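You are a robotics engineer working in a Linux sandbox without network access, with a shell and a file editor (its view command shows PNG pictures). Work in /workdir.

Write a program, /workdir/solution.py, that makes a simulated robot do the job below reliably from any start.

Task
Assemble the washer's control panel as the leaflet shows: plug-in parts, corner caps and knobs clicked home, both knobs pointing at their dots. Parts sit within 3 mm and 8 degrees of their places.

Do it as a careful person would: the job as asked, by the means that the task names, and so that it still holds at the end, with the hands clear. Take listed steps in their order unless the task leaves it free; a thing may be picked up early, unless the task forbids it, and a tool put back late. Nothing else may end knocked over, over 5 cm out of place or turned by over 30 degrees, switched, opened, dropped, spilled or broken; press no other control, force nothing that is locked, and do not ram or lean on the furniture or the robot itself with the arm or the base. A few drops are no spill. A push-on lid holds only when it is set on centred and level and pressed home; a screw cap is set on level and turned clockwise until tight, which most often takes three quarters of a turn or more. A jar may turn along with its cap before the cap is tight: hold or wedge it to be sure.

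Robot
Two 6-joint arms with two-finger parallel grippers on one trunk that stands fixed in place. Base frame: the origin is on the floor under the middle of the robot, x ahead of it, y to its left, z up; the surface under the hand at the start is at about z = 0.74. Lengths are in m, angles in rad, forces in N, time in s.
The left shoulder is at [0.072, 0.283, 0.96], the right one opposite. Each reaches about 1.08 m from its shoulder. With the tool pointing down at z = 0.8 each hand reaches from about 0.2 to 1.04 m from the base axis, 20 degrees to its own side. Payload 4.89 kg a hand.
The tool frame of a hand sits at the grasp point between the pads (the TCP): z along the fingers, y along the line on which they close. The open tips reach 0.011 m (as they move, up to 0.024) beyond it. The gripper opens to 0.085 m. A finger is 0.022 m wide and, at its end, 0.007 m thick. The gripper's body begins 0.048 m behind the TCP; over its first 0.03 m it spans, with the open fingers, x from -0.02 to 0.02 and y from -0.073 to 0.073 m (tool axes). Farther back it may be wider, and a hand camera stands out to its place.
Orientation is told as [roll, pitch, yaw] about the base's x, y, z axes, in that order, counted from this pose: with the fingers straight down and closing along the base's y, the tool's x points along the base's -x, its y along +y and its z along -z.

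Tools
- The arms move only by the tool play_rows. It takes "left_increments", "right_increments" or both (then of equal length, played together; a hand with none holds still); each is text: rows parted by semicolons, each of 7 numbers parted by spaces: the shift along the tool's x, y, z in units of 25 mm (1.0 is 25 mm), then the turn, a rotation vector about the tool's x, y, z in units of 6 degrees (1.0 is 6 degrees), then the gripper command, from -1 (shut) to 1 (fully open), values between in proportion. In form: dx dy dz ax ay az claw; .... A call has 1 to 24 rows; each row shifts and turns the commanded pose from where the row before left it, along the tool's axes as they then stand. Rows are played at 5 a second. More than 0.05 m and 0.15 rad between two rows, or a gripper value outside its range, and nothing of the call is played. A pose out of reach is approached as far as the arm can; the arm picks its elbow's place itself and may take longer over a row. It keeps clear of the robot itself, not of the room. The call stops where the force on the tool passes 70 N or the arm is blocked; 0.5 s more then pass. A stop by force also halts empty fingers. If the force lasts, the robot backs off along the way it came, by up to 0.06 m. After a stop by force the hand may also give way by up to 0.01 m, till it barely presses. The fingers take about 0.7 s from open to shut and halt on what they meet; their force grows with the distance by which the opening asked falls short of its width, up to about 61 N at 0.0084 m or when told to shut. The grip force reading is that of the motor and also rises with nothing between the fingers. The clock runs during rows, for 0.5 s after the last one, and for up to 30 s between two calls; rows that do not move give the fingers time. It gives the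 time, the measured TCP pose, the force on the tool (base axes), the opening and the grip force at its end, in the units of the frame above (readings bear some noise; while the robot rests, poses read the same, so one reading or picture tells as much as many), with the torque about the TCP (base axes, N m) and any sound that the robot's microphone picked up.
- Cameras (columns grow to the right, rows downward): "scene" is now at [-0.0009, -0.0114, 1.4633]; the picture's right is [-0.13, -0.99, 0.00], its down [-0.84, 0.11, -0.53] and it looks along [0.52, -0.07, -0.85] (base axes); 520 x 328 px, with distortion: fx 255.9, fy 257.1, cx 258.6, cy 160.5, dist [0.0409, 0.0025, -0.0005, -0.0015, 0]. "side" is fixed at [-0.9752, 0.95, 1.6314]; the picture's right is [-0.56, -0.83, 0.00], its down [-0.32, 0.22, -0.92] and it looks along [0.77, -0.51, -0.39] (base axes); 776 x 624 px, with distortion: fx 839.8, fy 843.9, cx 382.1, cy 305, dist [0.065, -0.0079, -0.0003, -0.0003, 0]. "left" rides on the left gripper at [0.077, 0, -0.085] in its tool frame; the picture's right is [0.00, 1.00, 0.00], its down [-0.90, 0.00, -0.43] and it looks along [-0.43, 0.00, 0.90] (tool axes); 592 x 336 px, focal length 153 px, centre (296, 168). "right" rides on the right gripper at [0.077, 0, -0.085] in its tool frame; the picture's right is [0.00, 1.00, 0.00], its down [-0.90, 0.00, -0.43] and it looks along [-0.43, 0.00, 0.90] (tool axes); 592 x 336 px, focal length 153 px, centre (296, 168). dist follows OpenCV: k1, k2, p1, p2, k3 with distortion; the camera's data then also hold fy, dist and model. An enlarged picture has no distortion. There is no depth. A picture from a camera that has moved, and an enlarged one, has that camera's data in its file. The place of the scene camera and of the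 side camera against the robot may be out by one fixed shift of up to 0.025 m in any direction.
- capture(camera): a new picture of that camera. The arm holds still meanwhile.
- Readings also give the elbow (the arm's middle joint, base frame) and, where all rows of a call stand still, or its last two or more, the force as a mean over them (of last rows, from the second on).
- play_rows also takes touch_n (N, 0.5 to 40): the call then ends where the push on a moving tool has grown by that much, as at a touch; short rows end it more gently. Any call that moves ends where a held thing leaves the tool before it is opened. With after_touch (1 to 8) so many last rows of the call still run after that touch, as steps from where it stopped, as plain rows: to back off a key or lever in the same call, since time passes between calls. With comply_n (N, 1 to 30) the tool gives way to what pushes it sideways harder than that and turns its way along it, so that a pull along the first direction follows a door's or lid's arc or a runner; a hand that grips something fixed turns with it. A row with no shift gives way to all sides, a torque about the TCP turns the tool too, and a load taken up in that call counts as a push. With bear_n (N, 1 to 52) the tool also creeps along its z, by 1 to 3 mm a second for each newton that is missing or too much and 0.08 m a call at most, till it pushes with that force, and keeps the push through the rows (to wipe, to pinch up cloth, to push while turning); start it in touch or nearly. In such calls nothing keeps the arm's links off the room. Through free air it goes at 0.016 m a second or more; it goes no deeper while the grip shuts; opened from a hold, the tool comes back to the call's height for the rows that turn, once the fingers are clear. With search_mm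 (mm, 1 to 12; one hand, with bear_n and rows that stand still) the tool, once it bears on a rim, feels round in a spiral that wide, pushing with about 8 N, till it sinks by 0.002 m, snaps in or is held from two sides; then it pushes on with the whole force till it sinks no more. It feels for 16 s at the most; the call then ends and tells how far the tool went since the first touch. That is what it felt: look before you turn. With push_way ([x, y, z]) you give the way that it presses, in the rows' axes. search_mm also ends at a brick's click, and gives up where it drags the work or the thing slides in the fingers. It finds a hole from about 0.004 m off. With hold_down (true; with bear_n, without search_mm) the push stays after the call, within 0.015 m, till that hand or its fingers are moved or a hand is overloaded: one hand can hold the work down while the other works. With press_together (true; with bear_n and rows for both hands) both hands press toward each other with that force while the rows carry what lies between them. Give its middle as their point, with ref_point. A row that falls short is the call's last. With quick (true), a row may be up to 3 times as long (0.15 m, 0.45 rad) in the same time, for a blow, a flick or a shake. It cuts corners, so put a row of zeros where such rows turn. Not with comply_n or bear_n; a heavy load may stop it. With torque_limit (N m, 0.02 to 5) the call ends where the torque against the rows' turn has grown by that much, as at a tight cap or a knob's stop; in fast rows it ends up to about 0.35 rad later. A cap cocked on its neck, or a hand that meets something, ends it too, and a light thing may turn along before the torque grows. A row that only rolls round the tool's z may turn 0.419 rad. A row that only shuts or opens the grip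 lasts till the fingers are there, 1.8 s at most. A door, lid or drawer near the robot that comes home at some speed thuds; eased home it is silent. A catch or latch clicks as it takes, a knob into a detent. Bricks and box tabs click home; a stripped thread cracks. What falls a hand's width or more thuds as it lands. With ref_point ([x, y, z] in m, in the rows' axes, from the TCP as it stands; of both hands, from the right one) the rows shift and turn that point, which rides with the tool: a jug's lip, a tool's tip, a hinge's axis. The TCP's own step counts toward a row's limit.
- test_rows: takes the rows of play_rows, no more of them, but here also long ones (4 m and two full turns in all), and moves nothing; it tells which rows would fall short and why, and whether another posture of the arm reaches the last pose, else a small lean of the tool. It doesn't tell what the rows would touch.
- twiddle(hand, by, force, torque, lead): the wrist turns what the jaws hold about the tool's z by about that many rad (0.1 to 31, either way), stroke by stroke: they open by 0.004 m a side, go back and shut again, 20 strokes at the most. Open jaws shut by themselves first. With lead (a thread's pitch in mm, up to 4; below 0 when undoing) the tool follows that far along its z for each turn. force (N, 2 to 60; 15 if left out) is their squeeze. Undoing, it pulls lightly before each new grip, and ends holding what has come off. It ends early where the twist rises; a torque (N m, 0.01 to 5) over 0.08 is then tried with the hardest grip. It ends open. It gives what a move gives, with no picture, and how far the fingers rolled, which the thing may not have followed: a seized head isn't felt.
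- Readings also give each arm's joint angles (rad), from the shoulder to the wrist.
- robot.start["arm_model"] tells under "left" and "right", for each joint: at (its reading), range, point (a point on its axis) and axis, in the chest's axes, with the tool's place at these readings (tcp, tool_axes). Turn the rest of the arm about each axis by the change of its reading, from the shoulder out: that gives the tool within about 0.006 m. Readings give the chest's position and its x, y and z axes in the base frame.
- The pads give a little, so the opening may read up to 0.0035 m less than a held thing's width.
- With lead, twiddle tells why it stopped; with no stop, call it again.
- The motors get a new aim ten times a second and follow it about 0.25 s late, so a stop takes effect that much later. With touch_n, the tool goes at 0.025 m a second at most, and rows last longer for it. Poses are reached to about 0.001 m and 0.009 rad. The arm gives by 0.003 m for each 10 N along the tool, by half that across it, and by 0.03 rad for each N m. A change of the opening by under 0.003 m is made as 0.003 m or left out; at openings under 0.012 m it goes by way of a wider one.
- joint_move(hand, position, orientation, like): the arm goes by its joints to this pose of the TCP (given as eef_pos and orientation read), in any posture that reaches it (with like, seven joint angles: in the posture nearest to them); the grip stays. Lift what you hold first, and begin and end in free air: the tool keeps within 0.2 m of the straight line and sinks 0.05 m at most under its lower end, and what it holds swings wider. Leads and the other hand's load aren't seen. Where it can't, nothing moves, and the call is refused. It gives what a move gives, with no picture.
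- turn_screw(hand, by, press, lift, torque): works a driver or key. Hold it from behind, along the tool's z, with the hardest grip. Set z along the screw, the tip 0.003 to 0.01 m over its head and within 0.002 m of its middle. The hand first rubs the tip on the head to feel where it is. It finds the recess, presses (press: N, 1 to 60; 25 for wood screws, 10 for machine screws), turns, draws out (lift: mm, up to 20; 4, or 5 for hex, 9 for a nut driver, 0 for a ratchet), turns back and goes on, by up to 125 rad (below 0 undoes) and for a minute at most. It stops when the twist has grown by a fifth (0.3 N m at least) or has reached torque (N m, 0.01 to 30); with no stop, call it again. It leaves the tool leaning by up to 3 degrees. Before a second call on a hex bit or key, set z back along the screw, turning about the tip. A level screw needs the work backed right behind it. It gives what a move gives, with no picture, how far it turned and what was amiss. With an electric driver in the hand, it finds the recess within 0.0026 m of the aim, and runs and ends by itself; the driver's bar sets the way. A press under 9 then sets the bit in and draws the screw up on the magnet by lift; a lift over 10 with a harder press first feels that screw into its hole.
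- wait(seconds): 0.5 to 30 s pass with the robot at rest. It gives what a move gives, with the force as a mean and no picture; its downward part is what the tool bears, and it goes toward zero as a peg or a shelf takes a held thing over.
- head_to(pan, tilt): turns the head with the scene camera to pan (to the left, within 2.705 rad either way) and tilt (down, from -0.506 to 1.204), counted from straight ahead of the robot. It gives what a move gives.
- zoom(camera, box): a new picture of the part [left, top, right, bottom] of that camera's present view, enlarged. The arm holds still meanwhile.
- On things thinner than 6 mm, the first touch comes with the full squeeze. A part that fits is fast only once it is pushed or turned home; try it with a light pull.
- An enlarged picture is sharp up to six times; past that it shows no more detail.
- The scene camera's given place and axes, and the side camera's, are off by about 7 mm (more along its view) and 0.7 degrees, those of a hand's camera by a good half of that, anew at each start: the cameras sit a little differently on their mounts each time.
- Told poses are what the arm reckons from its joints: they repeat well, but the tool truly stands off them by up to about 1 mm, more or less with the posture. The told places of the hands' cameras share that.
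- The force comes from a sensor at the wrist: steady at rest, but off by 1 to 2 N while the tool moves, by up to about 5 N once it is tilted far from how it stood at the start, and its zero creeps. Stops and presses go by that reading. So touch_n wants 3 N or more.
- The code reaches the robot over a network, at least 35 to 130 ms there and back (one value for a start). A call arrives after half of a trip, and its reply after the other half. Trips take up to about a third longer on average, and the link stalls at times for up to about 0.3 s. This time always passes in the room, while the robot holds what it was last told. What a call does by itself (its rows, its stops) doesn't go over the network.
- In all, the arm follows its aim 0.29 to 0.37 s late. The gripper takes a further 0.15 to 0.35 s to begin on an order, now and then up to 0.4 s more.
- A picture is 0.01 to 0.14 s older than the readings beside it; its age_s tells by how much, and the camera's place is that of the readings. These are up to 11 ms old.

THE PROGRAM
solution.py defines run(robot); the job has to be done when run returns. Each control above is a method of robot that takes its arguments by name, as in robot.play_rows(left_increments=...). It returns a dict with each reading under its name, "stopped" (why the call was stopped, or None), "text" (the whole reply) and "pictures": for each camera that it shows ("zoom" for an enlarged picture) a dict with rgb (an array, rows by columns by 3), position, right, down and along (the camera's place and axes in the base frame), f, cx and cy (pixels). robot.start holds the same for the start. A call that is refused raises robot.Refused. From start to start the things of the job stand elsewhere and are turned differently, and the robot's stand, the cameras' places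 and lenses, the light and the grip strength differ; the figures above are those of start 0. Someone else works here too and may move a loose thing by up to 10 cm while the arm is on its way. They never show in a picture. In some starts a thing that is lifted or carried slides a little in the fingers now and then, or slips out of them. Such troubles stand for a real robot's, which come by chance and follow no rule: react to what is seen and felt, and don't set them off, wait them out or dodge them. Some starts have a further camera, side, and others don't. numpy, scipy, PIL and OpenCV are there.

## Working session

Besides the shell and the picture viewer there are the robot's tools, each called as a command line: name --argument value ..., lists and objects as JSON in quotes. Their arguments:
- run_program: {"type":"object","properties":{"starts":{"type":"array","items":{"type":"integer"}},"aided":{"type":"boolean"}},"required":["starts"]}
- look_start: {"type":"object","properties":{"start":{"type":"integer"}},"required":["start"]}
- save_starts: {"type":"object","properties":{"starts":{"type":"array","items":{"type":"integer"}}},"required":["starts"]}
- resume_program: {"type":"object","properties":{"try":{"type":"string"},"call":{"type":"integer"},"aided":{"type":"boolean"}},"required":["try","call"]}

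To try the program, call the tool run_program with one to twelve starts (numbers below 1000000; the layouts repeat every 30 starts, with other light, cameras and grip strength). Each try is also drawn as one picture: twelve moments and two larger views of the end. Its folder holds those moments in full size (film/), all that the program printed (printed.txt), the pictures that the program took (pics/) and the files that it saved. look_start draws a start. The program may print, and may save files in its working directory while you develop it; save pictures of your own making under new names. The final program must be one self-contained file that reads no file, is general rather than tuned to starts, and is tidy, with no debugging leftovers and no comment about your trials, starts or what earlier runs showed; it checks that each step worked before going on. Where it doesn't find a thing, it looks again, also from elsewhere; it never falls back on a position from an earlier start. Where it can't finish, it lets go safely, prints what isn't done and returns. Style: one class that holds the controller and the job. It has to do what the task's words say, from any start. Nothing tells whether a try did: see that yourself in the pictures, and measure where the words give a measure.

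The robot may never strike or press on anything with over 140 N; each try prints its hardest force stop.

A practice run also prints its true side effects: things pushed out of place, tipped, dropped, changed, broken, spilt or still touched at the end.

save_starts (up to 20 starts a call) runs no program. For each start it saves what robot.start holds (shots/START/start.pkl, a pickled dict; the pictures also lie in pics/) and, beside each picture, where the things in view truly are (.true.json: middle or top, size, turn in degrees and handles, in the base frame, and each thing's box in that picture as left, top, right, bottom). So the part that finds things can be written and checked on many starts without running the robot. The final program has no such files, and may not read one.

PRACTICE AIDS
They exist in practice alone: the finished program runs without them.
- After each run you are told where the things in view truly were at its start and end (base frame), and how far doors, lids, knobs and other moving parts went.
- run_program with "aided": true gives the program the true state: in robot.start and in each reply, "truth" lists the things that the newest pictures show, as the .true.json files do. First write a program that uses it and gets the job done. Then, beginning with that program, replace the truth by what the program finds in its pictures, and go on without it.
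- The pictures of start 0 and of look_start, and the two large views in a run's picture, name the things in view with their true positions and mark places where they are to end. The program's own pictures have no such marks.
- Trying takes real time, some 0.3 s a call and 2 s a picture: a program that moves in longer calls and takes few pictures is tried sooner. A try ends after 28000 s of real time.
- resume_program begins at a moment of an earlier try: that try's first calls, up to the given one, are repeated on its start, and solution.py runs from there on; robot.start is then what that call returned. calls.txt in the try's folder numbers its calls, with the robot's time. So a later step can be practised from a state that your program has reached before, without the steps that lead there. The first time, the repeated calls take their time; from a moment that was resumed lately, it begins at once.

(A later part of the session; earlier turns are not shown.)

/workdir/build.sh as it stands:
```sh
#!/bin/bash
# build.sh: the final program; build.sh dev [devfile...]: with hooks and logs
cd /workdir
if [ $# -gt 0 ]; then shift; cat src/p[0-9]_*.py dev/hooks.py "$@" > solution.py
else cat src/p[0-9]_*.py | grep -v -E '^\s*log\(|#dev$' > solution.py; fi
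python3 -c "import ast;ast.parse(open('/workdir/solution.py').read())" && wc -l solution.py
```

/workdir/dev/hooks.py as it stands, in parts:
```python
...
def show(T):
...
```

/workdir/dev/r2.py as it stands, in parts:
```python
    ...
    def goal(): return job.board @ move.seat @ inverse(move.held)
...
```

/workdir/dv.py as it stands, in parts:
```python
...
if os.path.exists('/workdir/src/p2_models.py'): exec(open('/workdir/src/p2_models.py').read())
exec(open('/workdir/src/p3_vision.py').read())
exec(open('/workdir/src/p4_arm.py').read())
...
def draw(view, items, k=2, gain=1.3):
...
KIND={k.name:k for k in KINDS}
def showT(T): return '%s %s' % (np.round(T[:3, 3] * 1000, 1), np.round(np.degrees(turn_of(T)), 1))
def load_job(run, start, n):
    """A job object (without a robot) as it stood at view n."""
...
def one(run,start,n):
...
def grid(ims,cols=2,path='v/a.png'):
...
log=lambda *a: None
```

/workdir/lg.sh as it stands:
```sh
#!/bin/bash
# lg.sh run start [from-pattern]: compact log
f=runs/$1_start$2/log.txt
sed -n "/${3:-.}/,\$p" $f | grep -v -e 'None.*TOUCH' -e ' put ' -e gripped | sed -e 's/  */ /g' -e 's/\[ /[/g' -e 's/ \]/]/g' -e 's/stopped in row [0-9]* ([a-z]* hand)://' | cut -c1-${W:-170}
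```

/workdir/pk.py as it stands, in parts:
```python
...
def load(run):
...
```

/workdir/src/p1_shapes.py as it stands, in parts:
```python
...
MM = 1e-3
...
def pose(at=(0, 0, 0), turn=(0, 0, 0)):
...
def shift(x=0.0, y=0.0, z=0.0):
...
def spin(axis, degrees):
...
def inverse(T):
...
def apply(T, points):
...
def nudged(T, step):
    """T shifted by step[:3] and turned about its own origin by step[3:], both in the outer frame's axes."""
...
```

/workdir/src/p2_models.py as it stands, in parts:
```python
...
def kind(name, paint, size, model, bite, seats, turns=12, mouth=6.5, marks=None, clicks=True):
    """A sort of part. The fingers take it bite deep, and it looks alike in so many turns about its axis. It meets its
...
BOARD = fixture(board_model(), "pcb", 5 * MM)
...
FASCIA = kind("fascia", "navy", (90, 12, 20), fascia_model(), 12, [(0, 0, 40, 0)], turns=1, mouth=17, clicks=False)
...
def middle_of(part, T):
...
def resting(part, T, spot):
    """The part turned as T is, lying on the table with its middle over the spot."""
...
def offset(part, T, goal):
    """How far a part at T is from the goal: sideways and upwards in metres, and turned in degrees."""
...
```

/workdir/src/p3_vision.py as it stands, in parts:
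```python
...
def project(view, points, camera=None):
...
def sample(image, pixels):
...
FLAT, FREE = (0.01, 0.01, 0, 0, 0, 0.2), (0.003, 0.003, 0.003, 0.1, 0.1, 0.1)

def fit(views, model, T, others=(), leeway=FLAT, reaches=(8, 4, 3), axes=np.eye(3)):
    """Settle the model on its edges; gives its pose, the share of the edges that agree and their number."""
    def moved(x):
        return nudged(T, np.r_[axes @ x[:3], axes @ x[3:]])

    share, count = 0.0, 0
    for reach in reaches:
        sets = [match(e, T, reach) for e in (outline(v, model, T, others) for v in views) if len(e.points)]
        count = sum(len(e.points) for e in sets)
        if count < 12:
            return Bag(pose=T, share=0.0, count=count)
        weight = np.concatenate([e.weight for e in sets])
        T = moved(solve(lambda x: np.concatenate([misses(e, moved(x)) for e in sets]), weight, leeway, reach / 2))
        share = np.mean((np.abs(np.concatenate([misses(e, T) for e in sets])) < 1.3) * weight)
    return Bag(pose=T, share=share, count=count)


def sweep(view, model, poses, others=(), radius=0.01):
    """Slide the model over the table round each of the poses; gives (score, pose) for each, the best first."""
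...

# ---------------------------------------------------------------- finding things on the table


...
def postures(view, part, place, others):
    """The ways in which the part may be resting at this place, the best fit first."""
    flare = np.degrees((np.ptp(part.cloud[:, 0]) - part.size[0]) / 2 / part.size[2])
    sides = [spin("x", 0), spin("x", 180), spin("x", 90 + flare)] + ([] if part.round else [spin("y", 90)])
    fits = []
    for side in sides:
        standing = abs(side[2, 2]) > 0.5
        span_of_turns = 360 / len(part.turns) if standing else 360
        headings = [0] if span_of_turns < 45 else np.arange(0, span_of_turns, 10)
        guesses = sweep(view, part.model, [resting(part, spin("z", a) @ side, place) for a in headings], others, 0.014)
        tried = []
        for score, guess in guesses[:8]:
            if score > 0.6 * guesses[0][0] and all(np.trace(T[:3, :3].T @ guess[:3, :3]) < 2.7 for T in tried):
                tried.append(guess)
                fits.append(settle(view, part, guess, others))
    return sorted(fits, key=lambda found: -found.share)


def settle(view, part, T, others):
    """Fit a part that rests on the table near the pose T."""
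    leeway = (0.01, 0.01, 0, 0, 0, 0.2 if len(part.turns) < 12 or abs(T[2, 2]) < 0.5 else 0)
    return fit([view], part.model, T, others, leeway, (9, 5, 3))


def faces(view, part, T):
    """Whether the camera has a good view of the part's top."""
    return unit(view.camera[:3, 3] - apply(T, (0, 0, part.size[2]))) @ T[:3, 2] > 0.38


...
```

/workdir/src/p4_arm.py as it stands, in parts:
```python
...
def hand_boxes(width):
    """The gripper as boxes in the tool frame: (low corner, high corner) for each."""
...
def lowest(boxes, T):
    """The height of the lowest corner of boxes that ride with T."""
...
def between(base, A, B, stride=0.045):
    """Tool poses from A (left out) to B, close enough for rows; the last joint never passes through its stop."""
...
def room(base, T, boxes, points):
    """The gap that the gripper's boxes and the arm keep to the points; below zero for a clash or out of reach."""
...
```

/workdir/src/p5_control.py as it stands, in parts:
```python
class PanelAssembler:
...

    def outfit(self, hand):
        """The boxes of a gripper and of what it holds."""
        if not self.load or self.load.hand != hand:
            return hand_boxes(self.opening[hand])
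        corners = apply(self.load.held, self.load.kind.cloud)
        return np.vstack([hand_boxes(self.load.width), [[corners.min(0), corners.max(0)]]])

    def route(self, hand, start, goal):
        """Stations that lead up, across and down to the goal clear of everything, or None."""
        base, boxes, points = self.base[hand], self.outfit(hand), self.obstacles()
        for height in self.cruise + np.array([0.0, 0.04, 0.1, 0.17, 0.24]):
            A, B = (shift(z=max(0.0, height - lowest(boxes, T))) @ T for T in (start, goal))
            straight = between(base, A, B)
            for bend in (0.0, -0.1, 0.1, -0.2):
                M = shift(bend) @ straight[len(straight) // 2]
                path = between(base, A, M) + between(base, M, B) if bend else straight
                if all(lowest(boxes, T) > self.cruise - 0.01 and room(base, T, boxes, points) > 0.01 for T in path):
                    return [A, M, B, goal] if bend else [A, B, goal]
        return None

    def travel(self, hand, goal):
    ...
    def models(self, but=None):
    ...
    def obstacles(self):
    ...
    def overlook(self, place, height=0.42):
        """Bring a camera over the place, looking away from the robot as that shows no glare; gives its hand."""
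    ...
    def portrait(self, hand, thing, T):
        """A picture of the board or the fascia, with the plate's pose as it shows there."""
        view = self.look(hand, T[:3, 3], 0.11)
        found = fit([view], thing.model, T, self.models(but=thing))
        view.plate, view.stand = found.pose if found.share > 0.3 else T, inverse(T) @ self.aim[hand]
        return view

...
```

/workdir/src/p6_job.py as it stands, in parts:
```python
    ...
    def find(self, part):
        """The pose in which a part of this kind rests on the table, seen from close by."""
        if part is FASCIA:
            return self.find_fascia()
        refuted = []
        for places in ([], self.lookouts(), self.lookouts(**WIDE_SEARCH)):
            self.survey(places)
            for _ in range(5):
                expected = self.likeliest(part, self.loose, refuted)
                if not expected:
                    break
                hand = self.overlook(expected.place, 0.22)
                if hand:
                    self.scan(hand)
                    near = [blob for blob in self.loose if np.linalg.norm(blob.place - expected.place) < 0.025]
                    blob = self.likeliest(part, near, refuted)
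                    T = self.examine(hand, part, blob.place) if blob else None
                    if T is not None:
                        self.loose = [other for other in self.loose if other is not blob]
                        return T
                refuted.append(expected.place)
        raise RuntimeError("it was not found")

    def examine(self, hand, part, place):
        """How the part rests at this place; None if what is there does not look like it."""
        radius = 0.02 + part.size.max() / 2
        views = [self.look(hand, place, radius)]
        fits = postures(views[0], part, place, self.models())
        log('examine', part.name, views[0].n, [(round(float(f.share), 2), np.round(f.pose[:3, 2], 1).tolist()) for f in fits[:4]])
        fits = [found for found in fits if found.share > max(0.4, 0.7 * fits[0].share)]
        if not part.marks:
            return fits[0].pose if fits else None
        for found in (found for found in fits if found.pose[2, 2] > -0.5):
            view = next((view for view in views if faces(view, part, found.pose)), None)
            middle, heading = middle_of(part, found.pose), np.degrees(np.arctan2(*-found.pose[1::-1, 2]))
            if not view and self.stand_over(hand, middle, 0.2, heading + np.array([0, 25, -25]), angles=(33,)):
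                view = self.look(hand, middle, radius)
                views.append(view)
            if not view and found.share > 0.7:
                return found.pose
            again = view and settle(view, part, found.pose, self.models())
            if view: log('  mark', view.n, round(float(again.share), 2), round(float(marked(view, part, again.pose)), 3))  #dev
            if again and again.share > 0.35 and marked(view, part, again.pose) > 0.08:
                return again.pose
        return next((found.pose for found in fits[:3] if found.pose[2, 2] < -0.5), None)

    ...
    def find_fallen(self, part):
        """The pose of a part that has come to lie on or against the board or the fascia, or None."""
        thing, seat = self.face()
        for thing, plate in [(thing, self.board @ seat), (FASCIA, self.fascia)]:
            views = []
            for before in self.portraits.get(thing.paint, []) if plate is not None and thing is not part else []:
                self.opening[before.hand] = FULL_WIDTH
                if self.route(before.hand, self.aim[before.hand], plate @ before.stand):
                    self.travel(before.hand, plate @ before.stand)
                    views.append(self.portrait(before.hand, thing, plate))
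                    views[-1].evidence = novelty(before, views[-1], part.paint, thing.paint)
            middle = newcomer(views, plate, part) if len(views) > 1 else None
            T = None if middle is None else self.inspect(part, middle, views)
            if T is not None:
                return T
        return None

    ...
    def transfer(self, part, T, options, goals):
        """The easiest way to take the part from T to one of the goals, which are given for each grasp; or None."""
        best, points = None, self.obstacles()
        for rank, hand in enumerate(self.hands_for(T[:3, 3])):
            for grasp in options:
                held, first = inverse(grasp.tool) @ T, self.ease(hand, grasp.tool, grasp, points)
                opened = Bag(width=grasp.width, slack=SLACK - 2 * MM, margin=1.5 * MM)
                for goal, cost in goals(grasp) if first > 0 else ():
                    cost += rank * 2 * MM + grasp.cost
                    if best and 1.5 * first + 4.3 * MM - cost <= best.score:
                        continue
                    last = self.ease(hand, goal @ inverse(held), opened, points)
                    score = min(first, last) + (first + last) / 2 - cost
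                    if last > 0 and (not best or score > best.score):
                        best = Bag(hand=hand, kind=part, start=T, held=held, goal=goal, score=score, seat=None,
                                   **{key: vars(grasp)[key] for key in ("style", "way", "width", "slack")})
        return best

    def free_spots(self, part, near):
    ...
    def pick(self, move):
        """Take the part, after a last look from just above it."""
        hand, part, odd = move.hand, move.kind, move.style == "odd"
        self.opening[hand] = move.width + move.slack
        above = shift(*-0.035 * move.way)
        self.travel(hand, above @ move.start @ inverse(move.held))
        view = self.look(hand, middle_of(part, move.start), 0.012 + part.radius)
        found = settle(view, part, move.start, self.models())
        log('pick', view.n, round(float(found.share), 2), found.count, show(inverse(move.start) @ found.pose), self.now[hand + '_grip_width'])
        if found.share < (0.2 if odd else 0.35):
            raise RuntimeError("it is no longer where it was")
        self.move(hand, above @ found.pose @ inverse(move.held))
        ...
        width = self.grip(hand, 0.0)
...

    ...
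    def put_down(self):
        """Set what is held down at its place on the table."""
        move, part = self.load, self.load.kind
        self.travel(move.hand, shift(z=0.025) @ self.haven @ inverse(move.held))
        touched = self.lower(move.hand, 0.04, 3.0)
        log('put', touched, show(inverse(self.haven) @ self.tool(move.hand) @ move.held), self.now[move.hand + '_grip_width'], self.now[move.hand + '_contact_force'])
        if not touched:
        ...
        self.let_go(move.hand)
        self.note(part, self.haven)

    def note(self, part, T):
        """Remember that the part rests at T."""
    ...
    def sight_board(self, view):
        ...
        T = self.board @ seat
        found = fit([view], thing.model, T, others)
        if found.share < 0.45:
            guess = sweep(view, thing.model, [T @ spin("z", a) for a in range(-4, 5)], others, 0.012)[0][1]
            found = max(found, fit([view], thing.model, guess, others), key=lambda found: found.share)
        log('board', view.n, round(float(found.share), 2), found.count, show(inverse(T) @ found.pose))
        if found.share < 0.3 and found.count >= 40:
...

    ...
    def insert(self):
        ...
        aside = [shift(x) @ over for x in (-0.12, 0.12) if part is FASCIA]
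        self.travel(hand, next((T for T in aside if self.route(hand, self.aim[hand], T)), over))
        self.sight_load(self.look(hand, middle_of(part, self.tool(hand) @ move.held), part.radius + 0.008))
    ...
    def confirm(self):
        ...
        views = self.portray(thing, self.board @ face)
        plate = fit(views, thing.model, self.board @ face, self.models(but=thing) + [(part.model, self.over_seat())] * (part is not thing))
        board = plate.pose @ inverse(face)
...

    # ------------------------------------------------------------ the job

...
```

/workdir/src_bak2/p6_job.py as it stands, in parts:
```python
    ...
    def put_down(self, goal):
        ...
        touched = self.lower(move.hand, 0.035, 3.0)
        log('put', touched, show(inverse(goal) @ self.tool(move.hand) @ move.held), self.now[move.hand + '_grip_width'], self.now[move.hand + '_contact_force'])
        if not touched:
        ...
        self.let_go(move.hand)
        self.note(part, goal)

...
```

View /workdir/v/a.png

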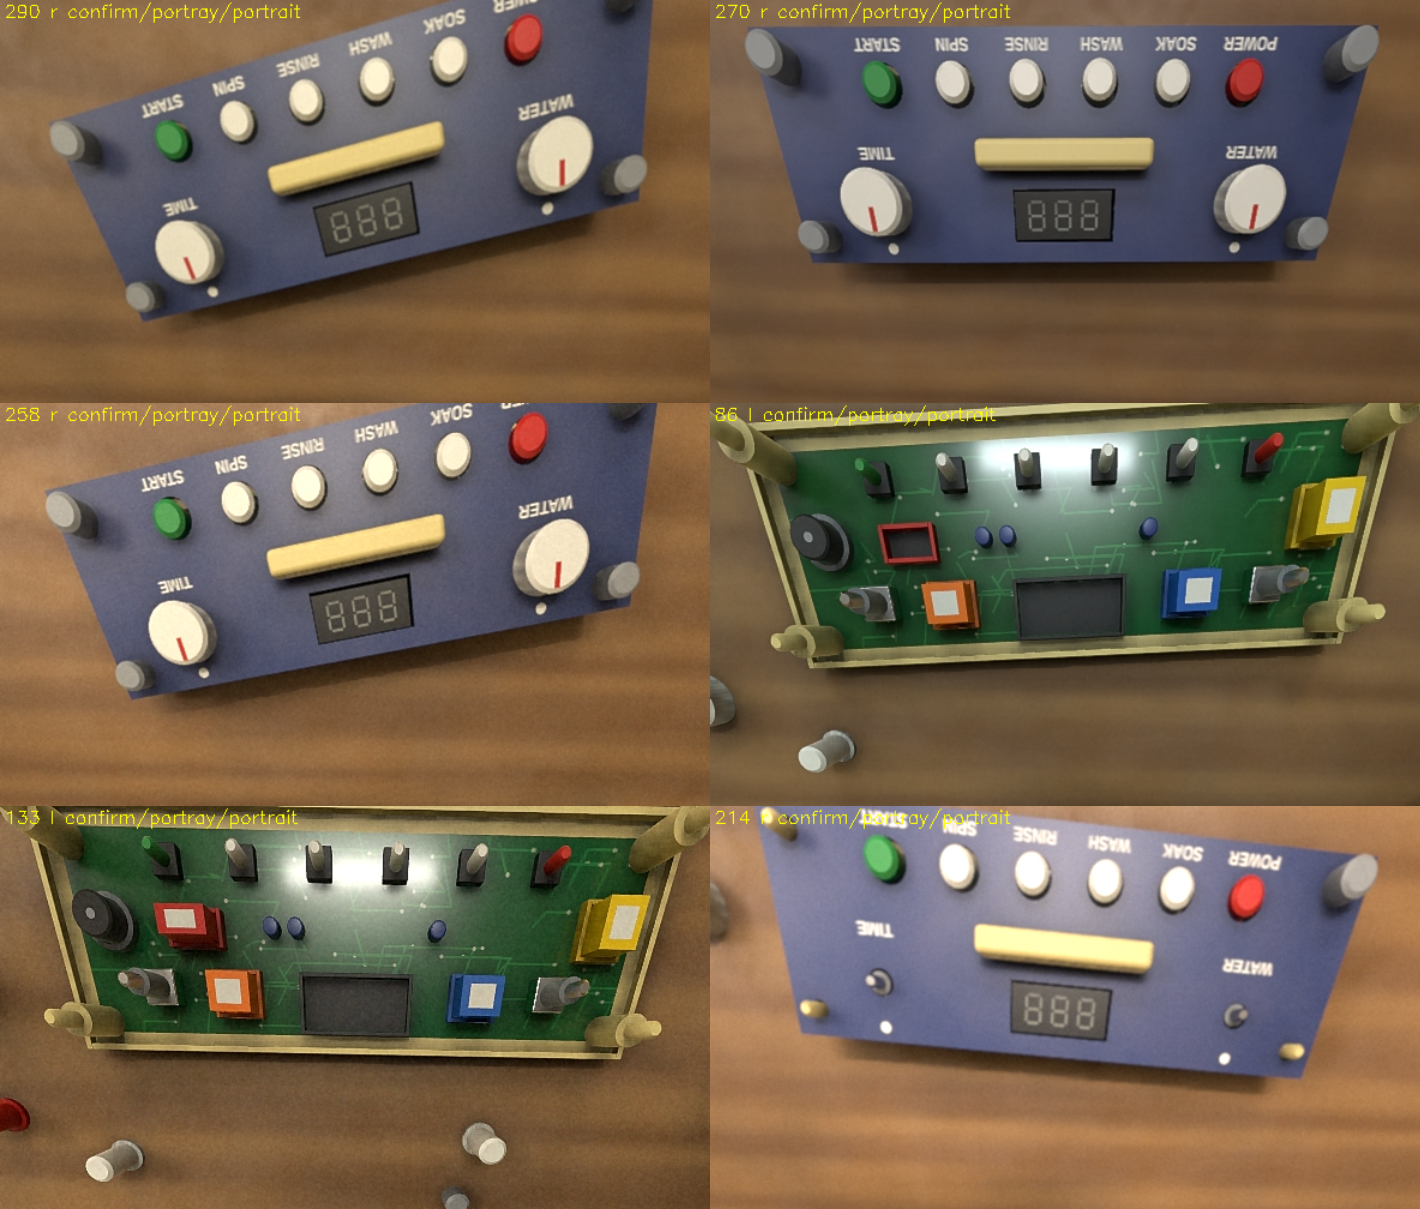

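```bash
cd /workdir && ./build.sh dev && ./lg.sh 019 33 "examine blue" | head -8; echo; ./lg.sh 019 31 "seen 100" | head -20; echo; ./lg.sh 019 30 "examine blue" | grep -E "PLAN|TROUBLE|newcomer|examine" | head -20; python3 - <<'EOF'
from dv import *
import glob
n=max(int(f[-7:-4]) for f in glob.glob('/workdir/runs/019_start33/v*.pkl'))
g,job=load_job('019',33,n)
m=job.latest; print(n, showT(m.start), showT(m.goal), showT(job.leaflet), job.cruise)
job.load=m; hand=m.hand; base=job.base[hand]; boxes=job.outfit(hand); pts=job.obstacles()
start=m.start@inverse(m.held); goal=shift(z=0.025)@m.goal@inverse(m.held)
print('room',room(base,start,boxes[:-1],pts),room(base,goal,boxes[:-1],pts))
for height in job.cruise+np.array([0,0.04,0.1]):
    A,B=(shift(z=max(0.0,height-lowest(boxes,T)))@T for T in (start,goal))
    print(height,[(round(lowest(boxes,T)-job.cruise,3),round(room(base,T,boxes,pts),3)) for T in [A]+between(base,A,B)])
EOF
```

```text
1664 solution.py
 323.8 c201 examine blue relay 73 [(0.99, [-0.1, -1.0, 0.0]), (0.88, [0.1, 1.0, 0.0]), (0.56, [-0.1, -1.0, 0.0]), (0.5, [0.1, 1.0, 0.0])]
 328.9 c203 mark 74 0.99 0.442
 328.9 c203 PLAN blue relay plumb left [743.3 359.4 748.5] [90. -3. -3.] -> [748.6 357.5 748.5] [87.1 -26.5 -26.5] score 16.5 w 22.0 +9.0
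 333.7 c205 pick 75 0.99 131 [0.4 0. -0.5] [-0. -0. -0.] 0.0312
 338.4 c208 down [0.3 0.6 0.3] [-0.2 0.2 -0.3]
 349.5 c216 examine blue relay 77 [(0.94, [-0.5, -0.8, 0.0]), (0.74, [0.5, 0.8, 0.0]), (0.74, [-0.5, -0.8, 0.0]), (0.51, [0.5, 0.8, 0.0])]
 354.0 c218 mark 78 0.99 0.437
 354.0 c218 PLAN blue relay tipping left [747. 357.4 748.5] [87.3 -25.5 -25.5] -> [741.1 348.2 740.] [0. 0. -62.6] score 16.5 w 20.0 +9.0

 468.5 c291 seen 100 3 0.58 [-0.7 0.4 0.] [0. 0. -0.1] 0.64 [1.1 1.7 0.2] [4.4 -3.1 0.5]
 472.3 c294 examine display 104 [(0.45, [1.0, -0.2, 0.0]), (0.38, [-0.2, -1.0, 0.0]), (0.34, [0.2, 1.0, 0.0]), (0.33, [-1.0, 0.2, 0.0])]
 481.1 c297 mark 105 0.34 0.133
 487.7 c301 examine display 107 [(0.38, [1.0, -0.2, 0.0]), (0.38, [-0.2, -1.0, 0.0]), (0.34, [-1.0, 0.2, 0.0]), (0.34, [0.2, 1.0, 0.0])]
 562.1 c345 TROUBLE display it was not found
 584.9 c356 newcomer -0.01
 599.1 c363 newcomer -0.22

 283.3 c171 examine blue relay 61 [(0.92, [0.6, -0.8, 0.0]), (0.8, [-0.6, 0.8, 0.0]), (0.52, [-0.6, 0.8, 0.0]), (0.48, [-0.8, -0.6, 0.0])]
 289.5 c173 PLAN blue relay plumb left [604.2 95.1 748.5] [86.7 28.6 28.6] -> [599.8 125. 748.5] [66.1 74. 74.] score 16.6 w 20.0 +9.0
 307.9 c182 TROUBLE blue relay it slipped out of the fingers
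 325.0 c194 newcomer -0.08
 339.2 c202 newcomer -0.05
 342.5 c205 examine blue relay 73 [(1.0, [0.0, 0.0, 1.0]), (1.0, [0.0, 0.0, 1.0]), (0.73, [-0.0, -0.0, -1.0]), (0.67, [0.0, 0.0, -1.0])]
 342.5 c205 PLAN blue relay plumb right [687.1 72.1 740.] [0. 0. 170.1] -> [529.8 15.8 752.3] [-0. -0. -91.3] score 10.2 w 17.0 +9.0
 355.9 c212 TROUBLE blue relay it slipped out of the fingers
 380.2 c226 newcomer -0.08
 395.2 c234 newcomer -0.05
 398.4 c237 examine blue relay 85 [(0.81, [0.0, 0.0, -1.0]), (0.58, [0.1, -1.0, 0.0]), (0.57, [-0.1, 1.0, 0.0]), (0.46, [0.0, 0.0, 1.0])]
 410.7 c242 PLAN blue relay tipping right [603.7 -41.2 762.1] [121.4 132.9 0.] -> [637.4 -112.2 748.5] [-34. 107.1 -107.1] score 16.0 w 20.0 +9.0
 435.8 c254 examine blue relay 90 [(0.8, [0.6, -0.8, 0.0]), (0.61, [0.6, -0.8, 0.0]), (0.56, [-0.6, 0.8, 0.0]), (0.54, [-0.6, 0.8, 0.0])]
 442.0 c256 PLAN blue relay plumb right [638.7 -112.4 748.5] [86.9 27.4 27.4] -> [644.1 -110.5 748.5] [89.9 4. 4.] score 16.6 w 22.0 +9.0
 461.6 c268 examine blue relay 94 [(0.99, [0.1, -1.0, 0.0]), (0.85, [-0.1, 1.0, 0.0]), (0.55, [0.1, -1.0, 0.0]), (0.53, [-0.1, 1.0, 0.0])]
 466.9 c270 PLAN blue relay tipping right [644.1 -111. 748.5] [89.9 3.8 3.8] -> [645. -122. 740.] [0. 0. -175.2] score 16.1 w 20.0 +9.0
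 496.4 c285 examine blue relay 98 [(0.99, [0.0, 0.0, 1.0]), (0.99, [0.0, 0.0, 1.0]), (0.59, [0.0, -0.0, -1.0]), (0.58, [-0.0, 0.0, -1.0])]
 496.4 c285 PLAN blue relay plumb right [645.8 -121.6 740.] [-0. -0. -175.4] -> [529.9 15.7 752.3] [-0. -0. -90.9] score 10.1 w 17.0 +9.0
 539.3 c313 examine buzzer 108 [(0.69, [0.0, 0.0, 1.0]), (0.56, [0.0, -0.0, -1.0]), (0.27, [-0.2, -1.0, -0.0]), (0.23, [0.2, 1.0, -0.0])]
 539.3 c313 PLAN buzzer plumb left [672.9 228.1 740.] [0. 0. 0.] -> [496.5 -167.5 752.3] [0. 0. -1.1] score 6.7 w 18.0 +9.0
79 [747.  357.4 748.5] [ 87.3 -25.5 -25.5] [741.1 348.2 740. ] [  0.    0.  -62.6] [785.6  54.3 740. ] [  0.    0.  -82.6] 0.82
room 0.01165160690030459 0.02
0.82 [(np.float64(0.0), np.float64(0.02)), (np.float64(-0.002), np.float64(0.02)), (np.float64(-0.003), np.float64(0.02)), (np.float64(-0.004), np.float64(0.02)), (np.float64(-0.004), np.float64(0.02)), (np.float64(-0.004), np.float64(0.02)), (np.float64(-0.003), np.float64(0.02)), (np.float64(-0.005), np.float64(0.02)), (np.float64(-0.006), np.float64(0.02)), (np.float64(-0.006), np.float64(0.02)), (np.float64(-0.006), np.float64(0.02)), (np.float64(-0.005), np.float64(0.02)), (np.float64(-0.004), np.float64(0.02)), (np.float64(-0.003), np.float64(0.02)), (np.float64(-0.001), np.float64(0.02)), (np.float64(0.0), -1.0)]
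0.86 [(np.float64(0.04), np.float64(0.02)), (np.float64(0.038), np.float64(0.02)), (np.float64(0.037), np.float64(0.02)), (np.float64(0.036), np.float64(0.02)), (np.float64(0.036), np.float64(0.02)), (np.float64(0.036), np.float64(0.02)), (np.float64(0.037), np.float64(0.02)), (np.float64(0.035), np.float64(0.02)), (np.float64(0.034), np.float64(0.02)), (np.float64(0.034), np.float64(0.02)), (np.float64(0.034), np.float64(0.02)), (np.float64(0.035), np.float64(0.02)), (np.float64(0.036), np.float64(0.02)), (np.float64(0.037), np.float64(0.02)), (np.float64(0.039), -1.0), (np.float64(0.04), -1.0)]
0.9199999999999999 [(np.float64(0.1), np.float64(0.02)), (np.float64(0.098), np.float64(0.02)), (np.float64(0.097), np.float64(0.02)), (np.float64(0.096), np.float64(0.02)), (np.float64(0.096), np.float64(0.02)), (np.float64(0.096), np.float64(0.02)), (np.float64(0.097), np.float64(0.02)), (np.float64(0.095), np.float64(0.02)), (np.float64(0.094), np.float64(0.02)), (np.float64(0.094), np.float64(0.02)), (np.float64(0.094), np.float64(0.02)), (np.float64(0.095), np.float64(0.02)), (np.float64(0.096), np.float64(0.02)), (np.float64(0.097), -1.0), (np.float64(0.099), -1.0), (np.float64(0.1), -1.0)]
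```

```bash
cd /workdir && python3 - <<'EOF'
from dv import *
P=KIND['display']
T=resting(P,spin('z',78)@spin('x',90),np.array([0.463,0.374]))
ims=[]
for n in (103,104,105,107):
    v=one('019',31,n); f=settle(v,P,T,[]); print(n,round(f.share,2),f.count,showT(f.pose)); ims.append(draw(v,[(P.model,f.pose,[])] if n!=107 else [],k=1,gain=1.8))
    print(np.median(sample(v.rgb,project(v,middle_of(P,f.pose)[None])),axis=0), v.rgb[20,20])
grid(ims,2)
EOF
```

```text
103 0.59 63 [447.9 376.5 752. ] [74.3 60.8 60.8]
[30.582031 29.788086 27.538086] [88. 71. 59.]
104 0.54 177 [447.8 376.5 752. ] [74.4 60.7 60.7]
[28.947266 29.947266 27.4375  ] [114.  91.  66.]
105 0.9 509 [448.2 376.  752. ] [74.3 60.7 60.7]
[36.9375   37.273438 36.273438] [56. 41. 24.]
107 0.54 177 [447.7 376.4 752. ] [74.4 60.7 60.7]
[27.707031 27.634766 25.478516] [112.  89.  64.]
```

View /workdir/v/a.png

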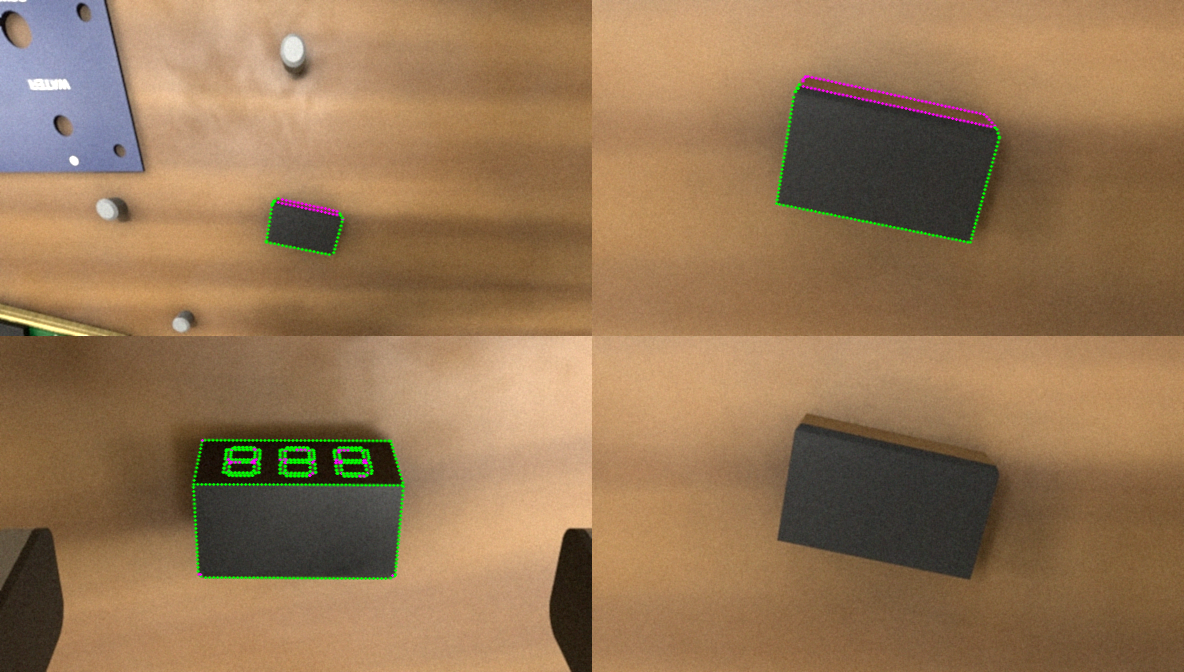

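```bash
cd /workdir && python3 - <<'EOF'
p='/workdir/src/p3_vision.py'; s=open(p).read()
a=s.index('def settle('); b=s.index('def faces(')
s=s[:a]+'''def leeway_of(part, T):
    """How far a part that rests near the pose T may be from it; turns that change nothing are left out."""
    return FLAT[:5] + (FLAT[5] * (len(part.turns) < 12 or abs(T[2, 2]) < 0.9),)


'''+s[b:]
s=s.replace("fits.append(settle(view, part, guess, others))","fits.append(fit([view], part.model, guess, others, leeway_of(part, guess)))")
s=s.replace("leeway=FLAT, reaches=(8, 4, 3), axes","leeway=FLAT, reaches=(8, 5, 3), axes")
s=s.replace('''# ---------------------------------------------------------------- finding things on the table
''','''def refit(view, model, T, others, leeway=FLAT):
    """Fit a model that is near the pose T; if it does not settle well, slide it about first."""
    found = fit([view], model, T, others, leeway)
    if found.share < 0.55:
        turns = [nudged(T, np.radians([0, 0, 0, 0, 0, a])) for a in range(-4, 5)]
        again = fit([view], model, sweep(view, model, turns, others, 0.012)[0][1], others, leeway)
        return again if again.share > found.share + 0.05 else found
    return found


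# ---------------------------------------------------------------- finding things on the table
''')
open(p,'w').write(s)

p='/workdir/src/p5_control.py'; s=open(p).read()
s=s.replace("found = fit([view], thing.model, T, self.models(but=thing))","found = refit(view, thing.model, T, self.models(but=thing))")
s=s.replace('''    def outfit(self, hand):
        """The boxes of a gripper and of what it holds."""
        if not self.load or self.load.hand != hand:
            return hand_boxes(self.opening[hand])
        corners = apply(self.load.held, self.load.kind.cloud)
        return np.vstack([hand_boxes(self.load.width), [[corners.min(0), corners.max(0)]]])

    def route(self, hand, start, goal):
        """Stations that lead up, across and down to the goal clear of everything, or None."""
        base, boxes, points = self.base[hand], self.outfit(hand), self.obstacles()
''','''    def outfit(self, hand, load):
        """The boxes of a gripper and of what it holds."""
        if not load or load.hand != hand:
            return hand_boxes(self.opening[hand])
        corners = apply(load.held, load.kind.cloud)
        return np.vstack([hand_boxes(load.width), [[corners.min(0), corners.max(0)]]])

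    def route(self, hand, goal, start=None, load=None):
        """Stations that lead up, across and down to the goal clear of everything, or None."""
        base, boxes, points = self.base[hand], self.outfit(hand, load or self.load), self.obstacles()
        start = self.aim[hand] if start is None else start
''')
s=s.replace("self.route(hand, self.aim[hand], ","self.route(hand, ")
s=s.replace("self.base[hand], self.outfit(hand), self.obstacles()","self.base[hand], self.outfit(hand, self.load), self.obstacles()")
open(p,'w').write(s)

p='/workdir/src/p6_job.py'; s=open(p).read()
s=s.replace("self.route(hand, self.aim[hand], ","self.route(hand, ").replace("self.route(before.hand, self.aim[before.hand], ","self.route(before.hand, ")
s=s.replace('''                hand = self.overlook(expected.place, 0.22)
''','''                hand = self.overlook(expected.place + np.r_[self.random.uniform(-0.04, 0.04, 2), 0] * bool(refuted), 0.22)
''')
s=s.replace('''        fits = [found for found in fits if found.share > max(0.4, 0.7 * fits[0].share)]
''','''        fits = [found for found in fits if found.share > max(0.3 if part.marks else 0.4, 0.7 * fits[0].share)]
''')
s=s.replace("again = view and settle(view, part, found.pose, self.models())","again = view and refit(view, part.model, found.pose, self.models(), leeway_of(part, found.pose))")
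s=s.replace("if again and again.share > 0.35 and","if again and again.share > 0.4 and")
s=s.replace("return next((found.pose for found in fits[:3] if found.pose[2, 2] < -0.5), None)","return next((found.pose for found in fits[:3] if found.pose[2, 2] < -0.5 and found.share > 0.45), None)")
s=s.replace("found = settle(view, part, move.start, self.models())","found = refit(view, part.model, move.start, self.models(), leeway_of(part, move.start))")
s=s.replace('''        found = fit([view], thing.model, T, others)
        if found.share < 0.45:
            guess = sweep(view, thing.model, [T @ spin("z", a) for a in range(-4, 5)], others, 0.012)[0][1]
            found = max(found, fit([view], thing.model, guess, others), key=lambda found: found.share)
''','''        found = refit(view, thing.model, T, others)
''')
s=s.replace('''                    if last > 0 and (not best or score > best.score):
                        best = Bag(hand=hand, kind=part, start=T, held=held, goal=goal, score=score, seat=None,
                                   **{key: vars(grasp)[key] for key in ("style", "way", "width", "slack")})
''','''                    if last > 0 and (not best or score > best.score):
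                        move = Bag(**vars(grasp), hand=hand, kind=part, start=T, held=held, goal=goal, score=score,
                                   seat=None)
                        best = move if self.route(hand, goal @ inverse(held), grasp.tool, move) else best
''')
s=s.replace('''        """Set what is held down at its place on the table."""
        move, part = self.load, self.load.kind
        self.travel(move.hand, shift(z=0.025) @ self.haven @ inverse(move.held))
''','''        """Set what is held down at its place on the table or, if there is no way to that, where it was."""
        move, part = self.load, self.load.kind
        goal = self.haven if self.route(move.hand, self.haven @ inverse(move.held)) else move.start
        self.travel(move.hand, shift(z=0.025) @ goal @ inverse(move.held))
''')
s=s.replace("show(inverse(self.haven) @","show(inverse(goal) @").replace("self.note(part, self.haven)","self.note(part, goal)")
a=s.index("        plate = fit(views, thing.model"); b=s.index("    # ------------------------------------------------------------ the job")
s=s[:a]+'''        board = views[-1].plate @ inverse(face)
        found = seating(views, part, board @ seat, self.models(but=thing) + [(thing.model, board @ face)] * (part is not thing))
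        _, above, turned = offset(part, found.pose, board @ seat)
        log('seen', views[0].n, len(views), show(inverse(self.board) @ board), round(float(found.share), 2), show(inverse(board @ seat) @ found.pose))
        if found.share < 0.25 or above > 2.5 * MM or turned > 6:
            raise RuntimeError("it does not sit right")
        self.board, self.portraits[thing.paint] = board, views
        self.seated.append(Bag(kind=part, seat=seat))

'''+s[b:]
open(p,'w').write(s)
EOF
cat > t16.py <<'EOF'
from dv import *
import re
def seating(views, part, T, others):
    """How high and how turned a part stands in its seat at T; the portraits are first lined up by their plate."""
    views = [Bag(**{**vars(view), "camera": views[-1].plate @ inverse(view.plate) @ view.camera}) for view in views]
    tilt = 0.03 * (part is FASCIA)
    leeway = (0.0002, 0.0002, 0.004, tilt, tilt, leeway_of(part, T)[5])
    fits = [fit(views, part.model, shift(z=z) @ T, others, leeway, (4, 3, 3)) for z in np.linspace(0, part.mouth, 4)]
    return max(fits, key=lambda found: found.share / (0.8 if found is fits[0] else 1)), fits
for st in map(int,sys.argv[1:]):
  for line in open(f'runs/019_start{st}/log.txt'):
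    if ' seen ' not in line: continue
    n=int(line.split()[3]); V=[one('019',st,n+i) for i in range(3)]
    S=V[0].state; part=KIND[S['latest'].kind]; seat=S['latest'].seat
    on=any(k=='fascia' for k,_ in V[0].seated) or part is FASCIA
    res=[]
    for fake in (0,-0.005):
        thing,face=(FASCIA,FASCIA.seats[0]) if on else (BOARD,np.eye(4))
        if part is FASCIA: face=shift(z=fake)@face
        B=V[0].board
        others=[(KIND[k].model,B@s) for k,s in V[0].seated if k!='fascia']+([(BOARD.model,B)] if on else [])
        if fake==0 or part is FASCIA:
            for v in V: v.plate=refit(v,thing.model,B@face,others).pose
        B2=V[-1].plate@inverse(face); goal=shift(z=fake)@B2@seat
        f,fits=seating(V,part,goal,others+[(thing.model,B2@face)]*(part is not thing))
        o=offset(part,f.pose,goal); res.append('%.2f z %.1f a %.1f'%(f.share,o[1]*1000,o[2]))
    print(st,part.name,res,flush=True)
EOF
python3 t16.py 34 30 35 31
```

```text
34 yellow relay ['0.93 z 0.6 a 0.2', '0.93 z 5.6 a 0.1']
34 orange relay ['0.95 z -0.3 a 0.2', '0.95 z 4.6 a 0.2']
34 blue relay ['0.98 z 0.2 a 0.9', '0.97 z 5.2 a 0.9']
34 buzzer ['0.65 z -0.7 a 0.0', '0.66 z 4.2 a 0.0']
34 fuse ['0.97 z -0.3 a 0.2', '0.97 z 4.7 a 0.2']
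34 display ['0.80 z -0.3 a 0.1', '0.80 z 4.8 a 0.1']
34 red button ['0.82 z 0.2 a 0.0', '0.82 z 5.2 a 0.0']
34 white button ['0.88 z -0.5 a 0.0', '0.88 z 4.5 a 0.0']
34 white button ['0.72 z -0.1 a 0.0', '0.72 z 4.9 a 0.0']
34 white button ['0.70 z 0.2 a 0.0', '0.70 z 5.2 a 0.0']
34 white button ['0.81 z 0.2 a 0.0', '0.81 z 5.2 a 0.0']
34 green button ['0.75 z -0.7 a 0.0', '0.76 z 4.3 a 0.0']
34 fascia ['0.86 z -0.2 a 0.2', '0.61 z 2.3 a 0.6']
34 corner cap ['0.84 z 0.9 a 0.0', '0.85 z 5.9 a 0.0']
30 yellow relay ['0.95 z -0.1 a 0.1', '0.95 z 4.9 a 0.1']
30 orange relay ['0.96 z 0.1 a 0.6', '0.95 z 5.1 a 0.6']
30 blue relay ['0.88 z -0.1 a 0.3', '0.88 z 4.9 a 0.3']
30 buzzer ['0.74 z 0.0 a 0.0', '0.74 z 5.0 a 0.0']
30 fuse ['0.98 z -0.1 a 0.1', '0.98 z 4.9 a 0.1']
35 yellow relay ['0.94 z -0.3 a 0.9', '0.94 z 4.7 a 0.9']
35 orange relay ['0.93 z 0.1 a 0.2', '0.92 z 5.1 a 0.2']
35 blue relay ['0.97 z 0.3 a 0.1', '0.97 z 5.3 a 0.1']
35 buzzer ['0.66 z 0.1 a 0.0', '0.68 z 5.1 a 0.0']
31 yellow relay ['0.92 z -0.0 a 0.1', '0.92 z 5.0 a 0.1']
31 orange relay ['0.95 z 0.2 a 0.0', '0.95 z 5.2 a 0.0']
31 blue relay ['0.97 z -0.1 a 2.0', '0.97 z 4.9 a 2.0']
31 buzzer ['0.82 z -0.0 a 0.0', '0.82 z 5.0 a 0.0']
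31 fuse ['0.89 z 0.1 a 0.4', '0.89 z 5.1 a 0.5']
```

```bash
cd /workdir && wc -l src/*.py && cat t16.py && cat build.sh && cat lg.sh
```

```text
  118 src/p1_shapes.py
  127 src/p2_models.py
  426 src/p3_vision.py
  180 src/p4_arm.py
  283 src/p5_control.py
  469 src/p6_job.py
 1603 total
from dv import *
import re
def seating(views, part, T, others):
    """How high and how turned a part stands in its seat at T; the portraits are first lined up by their plate."""
    views = [Bag(**{**vars(view), "camera": views[-1].plate @ inverse(view.plate) @ view.camera}) for view in views]
    tilt = 0.03 * (part is FASCIA)
    leeway = (0.0002, 0.0002, 0.004, tilt, tilt, leeway_of(part, T)[5])
    fits = [fit(views, part.model, shift(z=z) @ T, others, leeway, (4, 3, 3)) for z in np.linspace(0, part.mouth, 4)]
    return max(fits, key=lambda found: found.share / (0.8 if found is fits[0] else 1)), fits
for st in map(int,sys.argv[1:]):
  for line in open(f'runs/019_start{st}/log.txt'):
    if ' seen ' not in line: continue
    n=int(line.split()[3]); V=[one('019',st,n+i) for i in range(3)]
    S=V[0].state; part=KIND[S['latest'].kind]; seat=S['latest'].seat
    on=any(k=='fascia' for k,_ in V[0].seated) or part is FASCIA
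    res=[]
    for fake in (0,-0.005):
        thing,face=(FASCIA,FASCIA.seats[0]) if on else (BOARD,np.eye(4))
        if part is FASCIA: face=shift(z=fake)@face
        B=V[0].board
        others=[(KIND[k].model,B@s) for k,s in V[0].seated if k!='fascia']+([(BOARD.model,B)] if on else [])
        if fake==0 or part is FASCIA:
            for v in V: v.plate=refit(v,thing.model,B@face,others).pose
        B2=V[-1].plate@inverse(face); goal=shift(z=fake)@B2@seat
        f,fits=seating(V,part,goal,others+[(thing.model,B2@face)]*(part is not thing))
        o=offset(part,f.pose,goal); res.append('%.2f z %.1f a %.1f'%(f.share,o[1]*1000,o[2]))
    print(st,part.name,res,flush=True)
#!/bin/bash
# build.sh: the final program; build.sh dev [devfile...]: with hooks and logs
cd /workdir
if [ $# -gt 0 ]; then shift; cat src/p[0-9]_*.py dev/hooks.py "$@" > solution.py
else cat src/p[0-9]_*.py | grep -v -E '^\s*log\(|#dev$' > solution.py; fi
python3 -c "import ast;ast.parse(open('/workdir/solution.py').read())" && wc -l solution.py
#!/bin/bash
# lg.sh run start [from-pattern]: compact log
f=runs/$1_start$2/log.txt
sed -n "/${3:-.}/,\$p" $f | grep -v -e 'None.*TOUCH' -e ' put ' -e gripped | sed -e 's/  */ /g' -e 's/\[ /[/g' -e 's/ \]/]/g' -e 's/stopped in row [0-9]* ([a-z]* hand)://' | cut -c1-${W:-170}
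```

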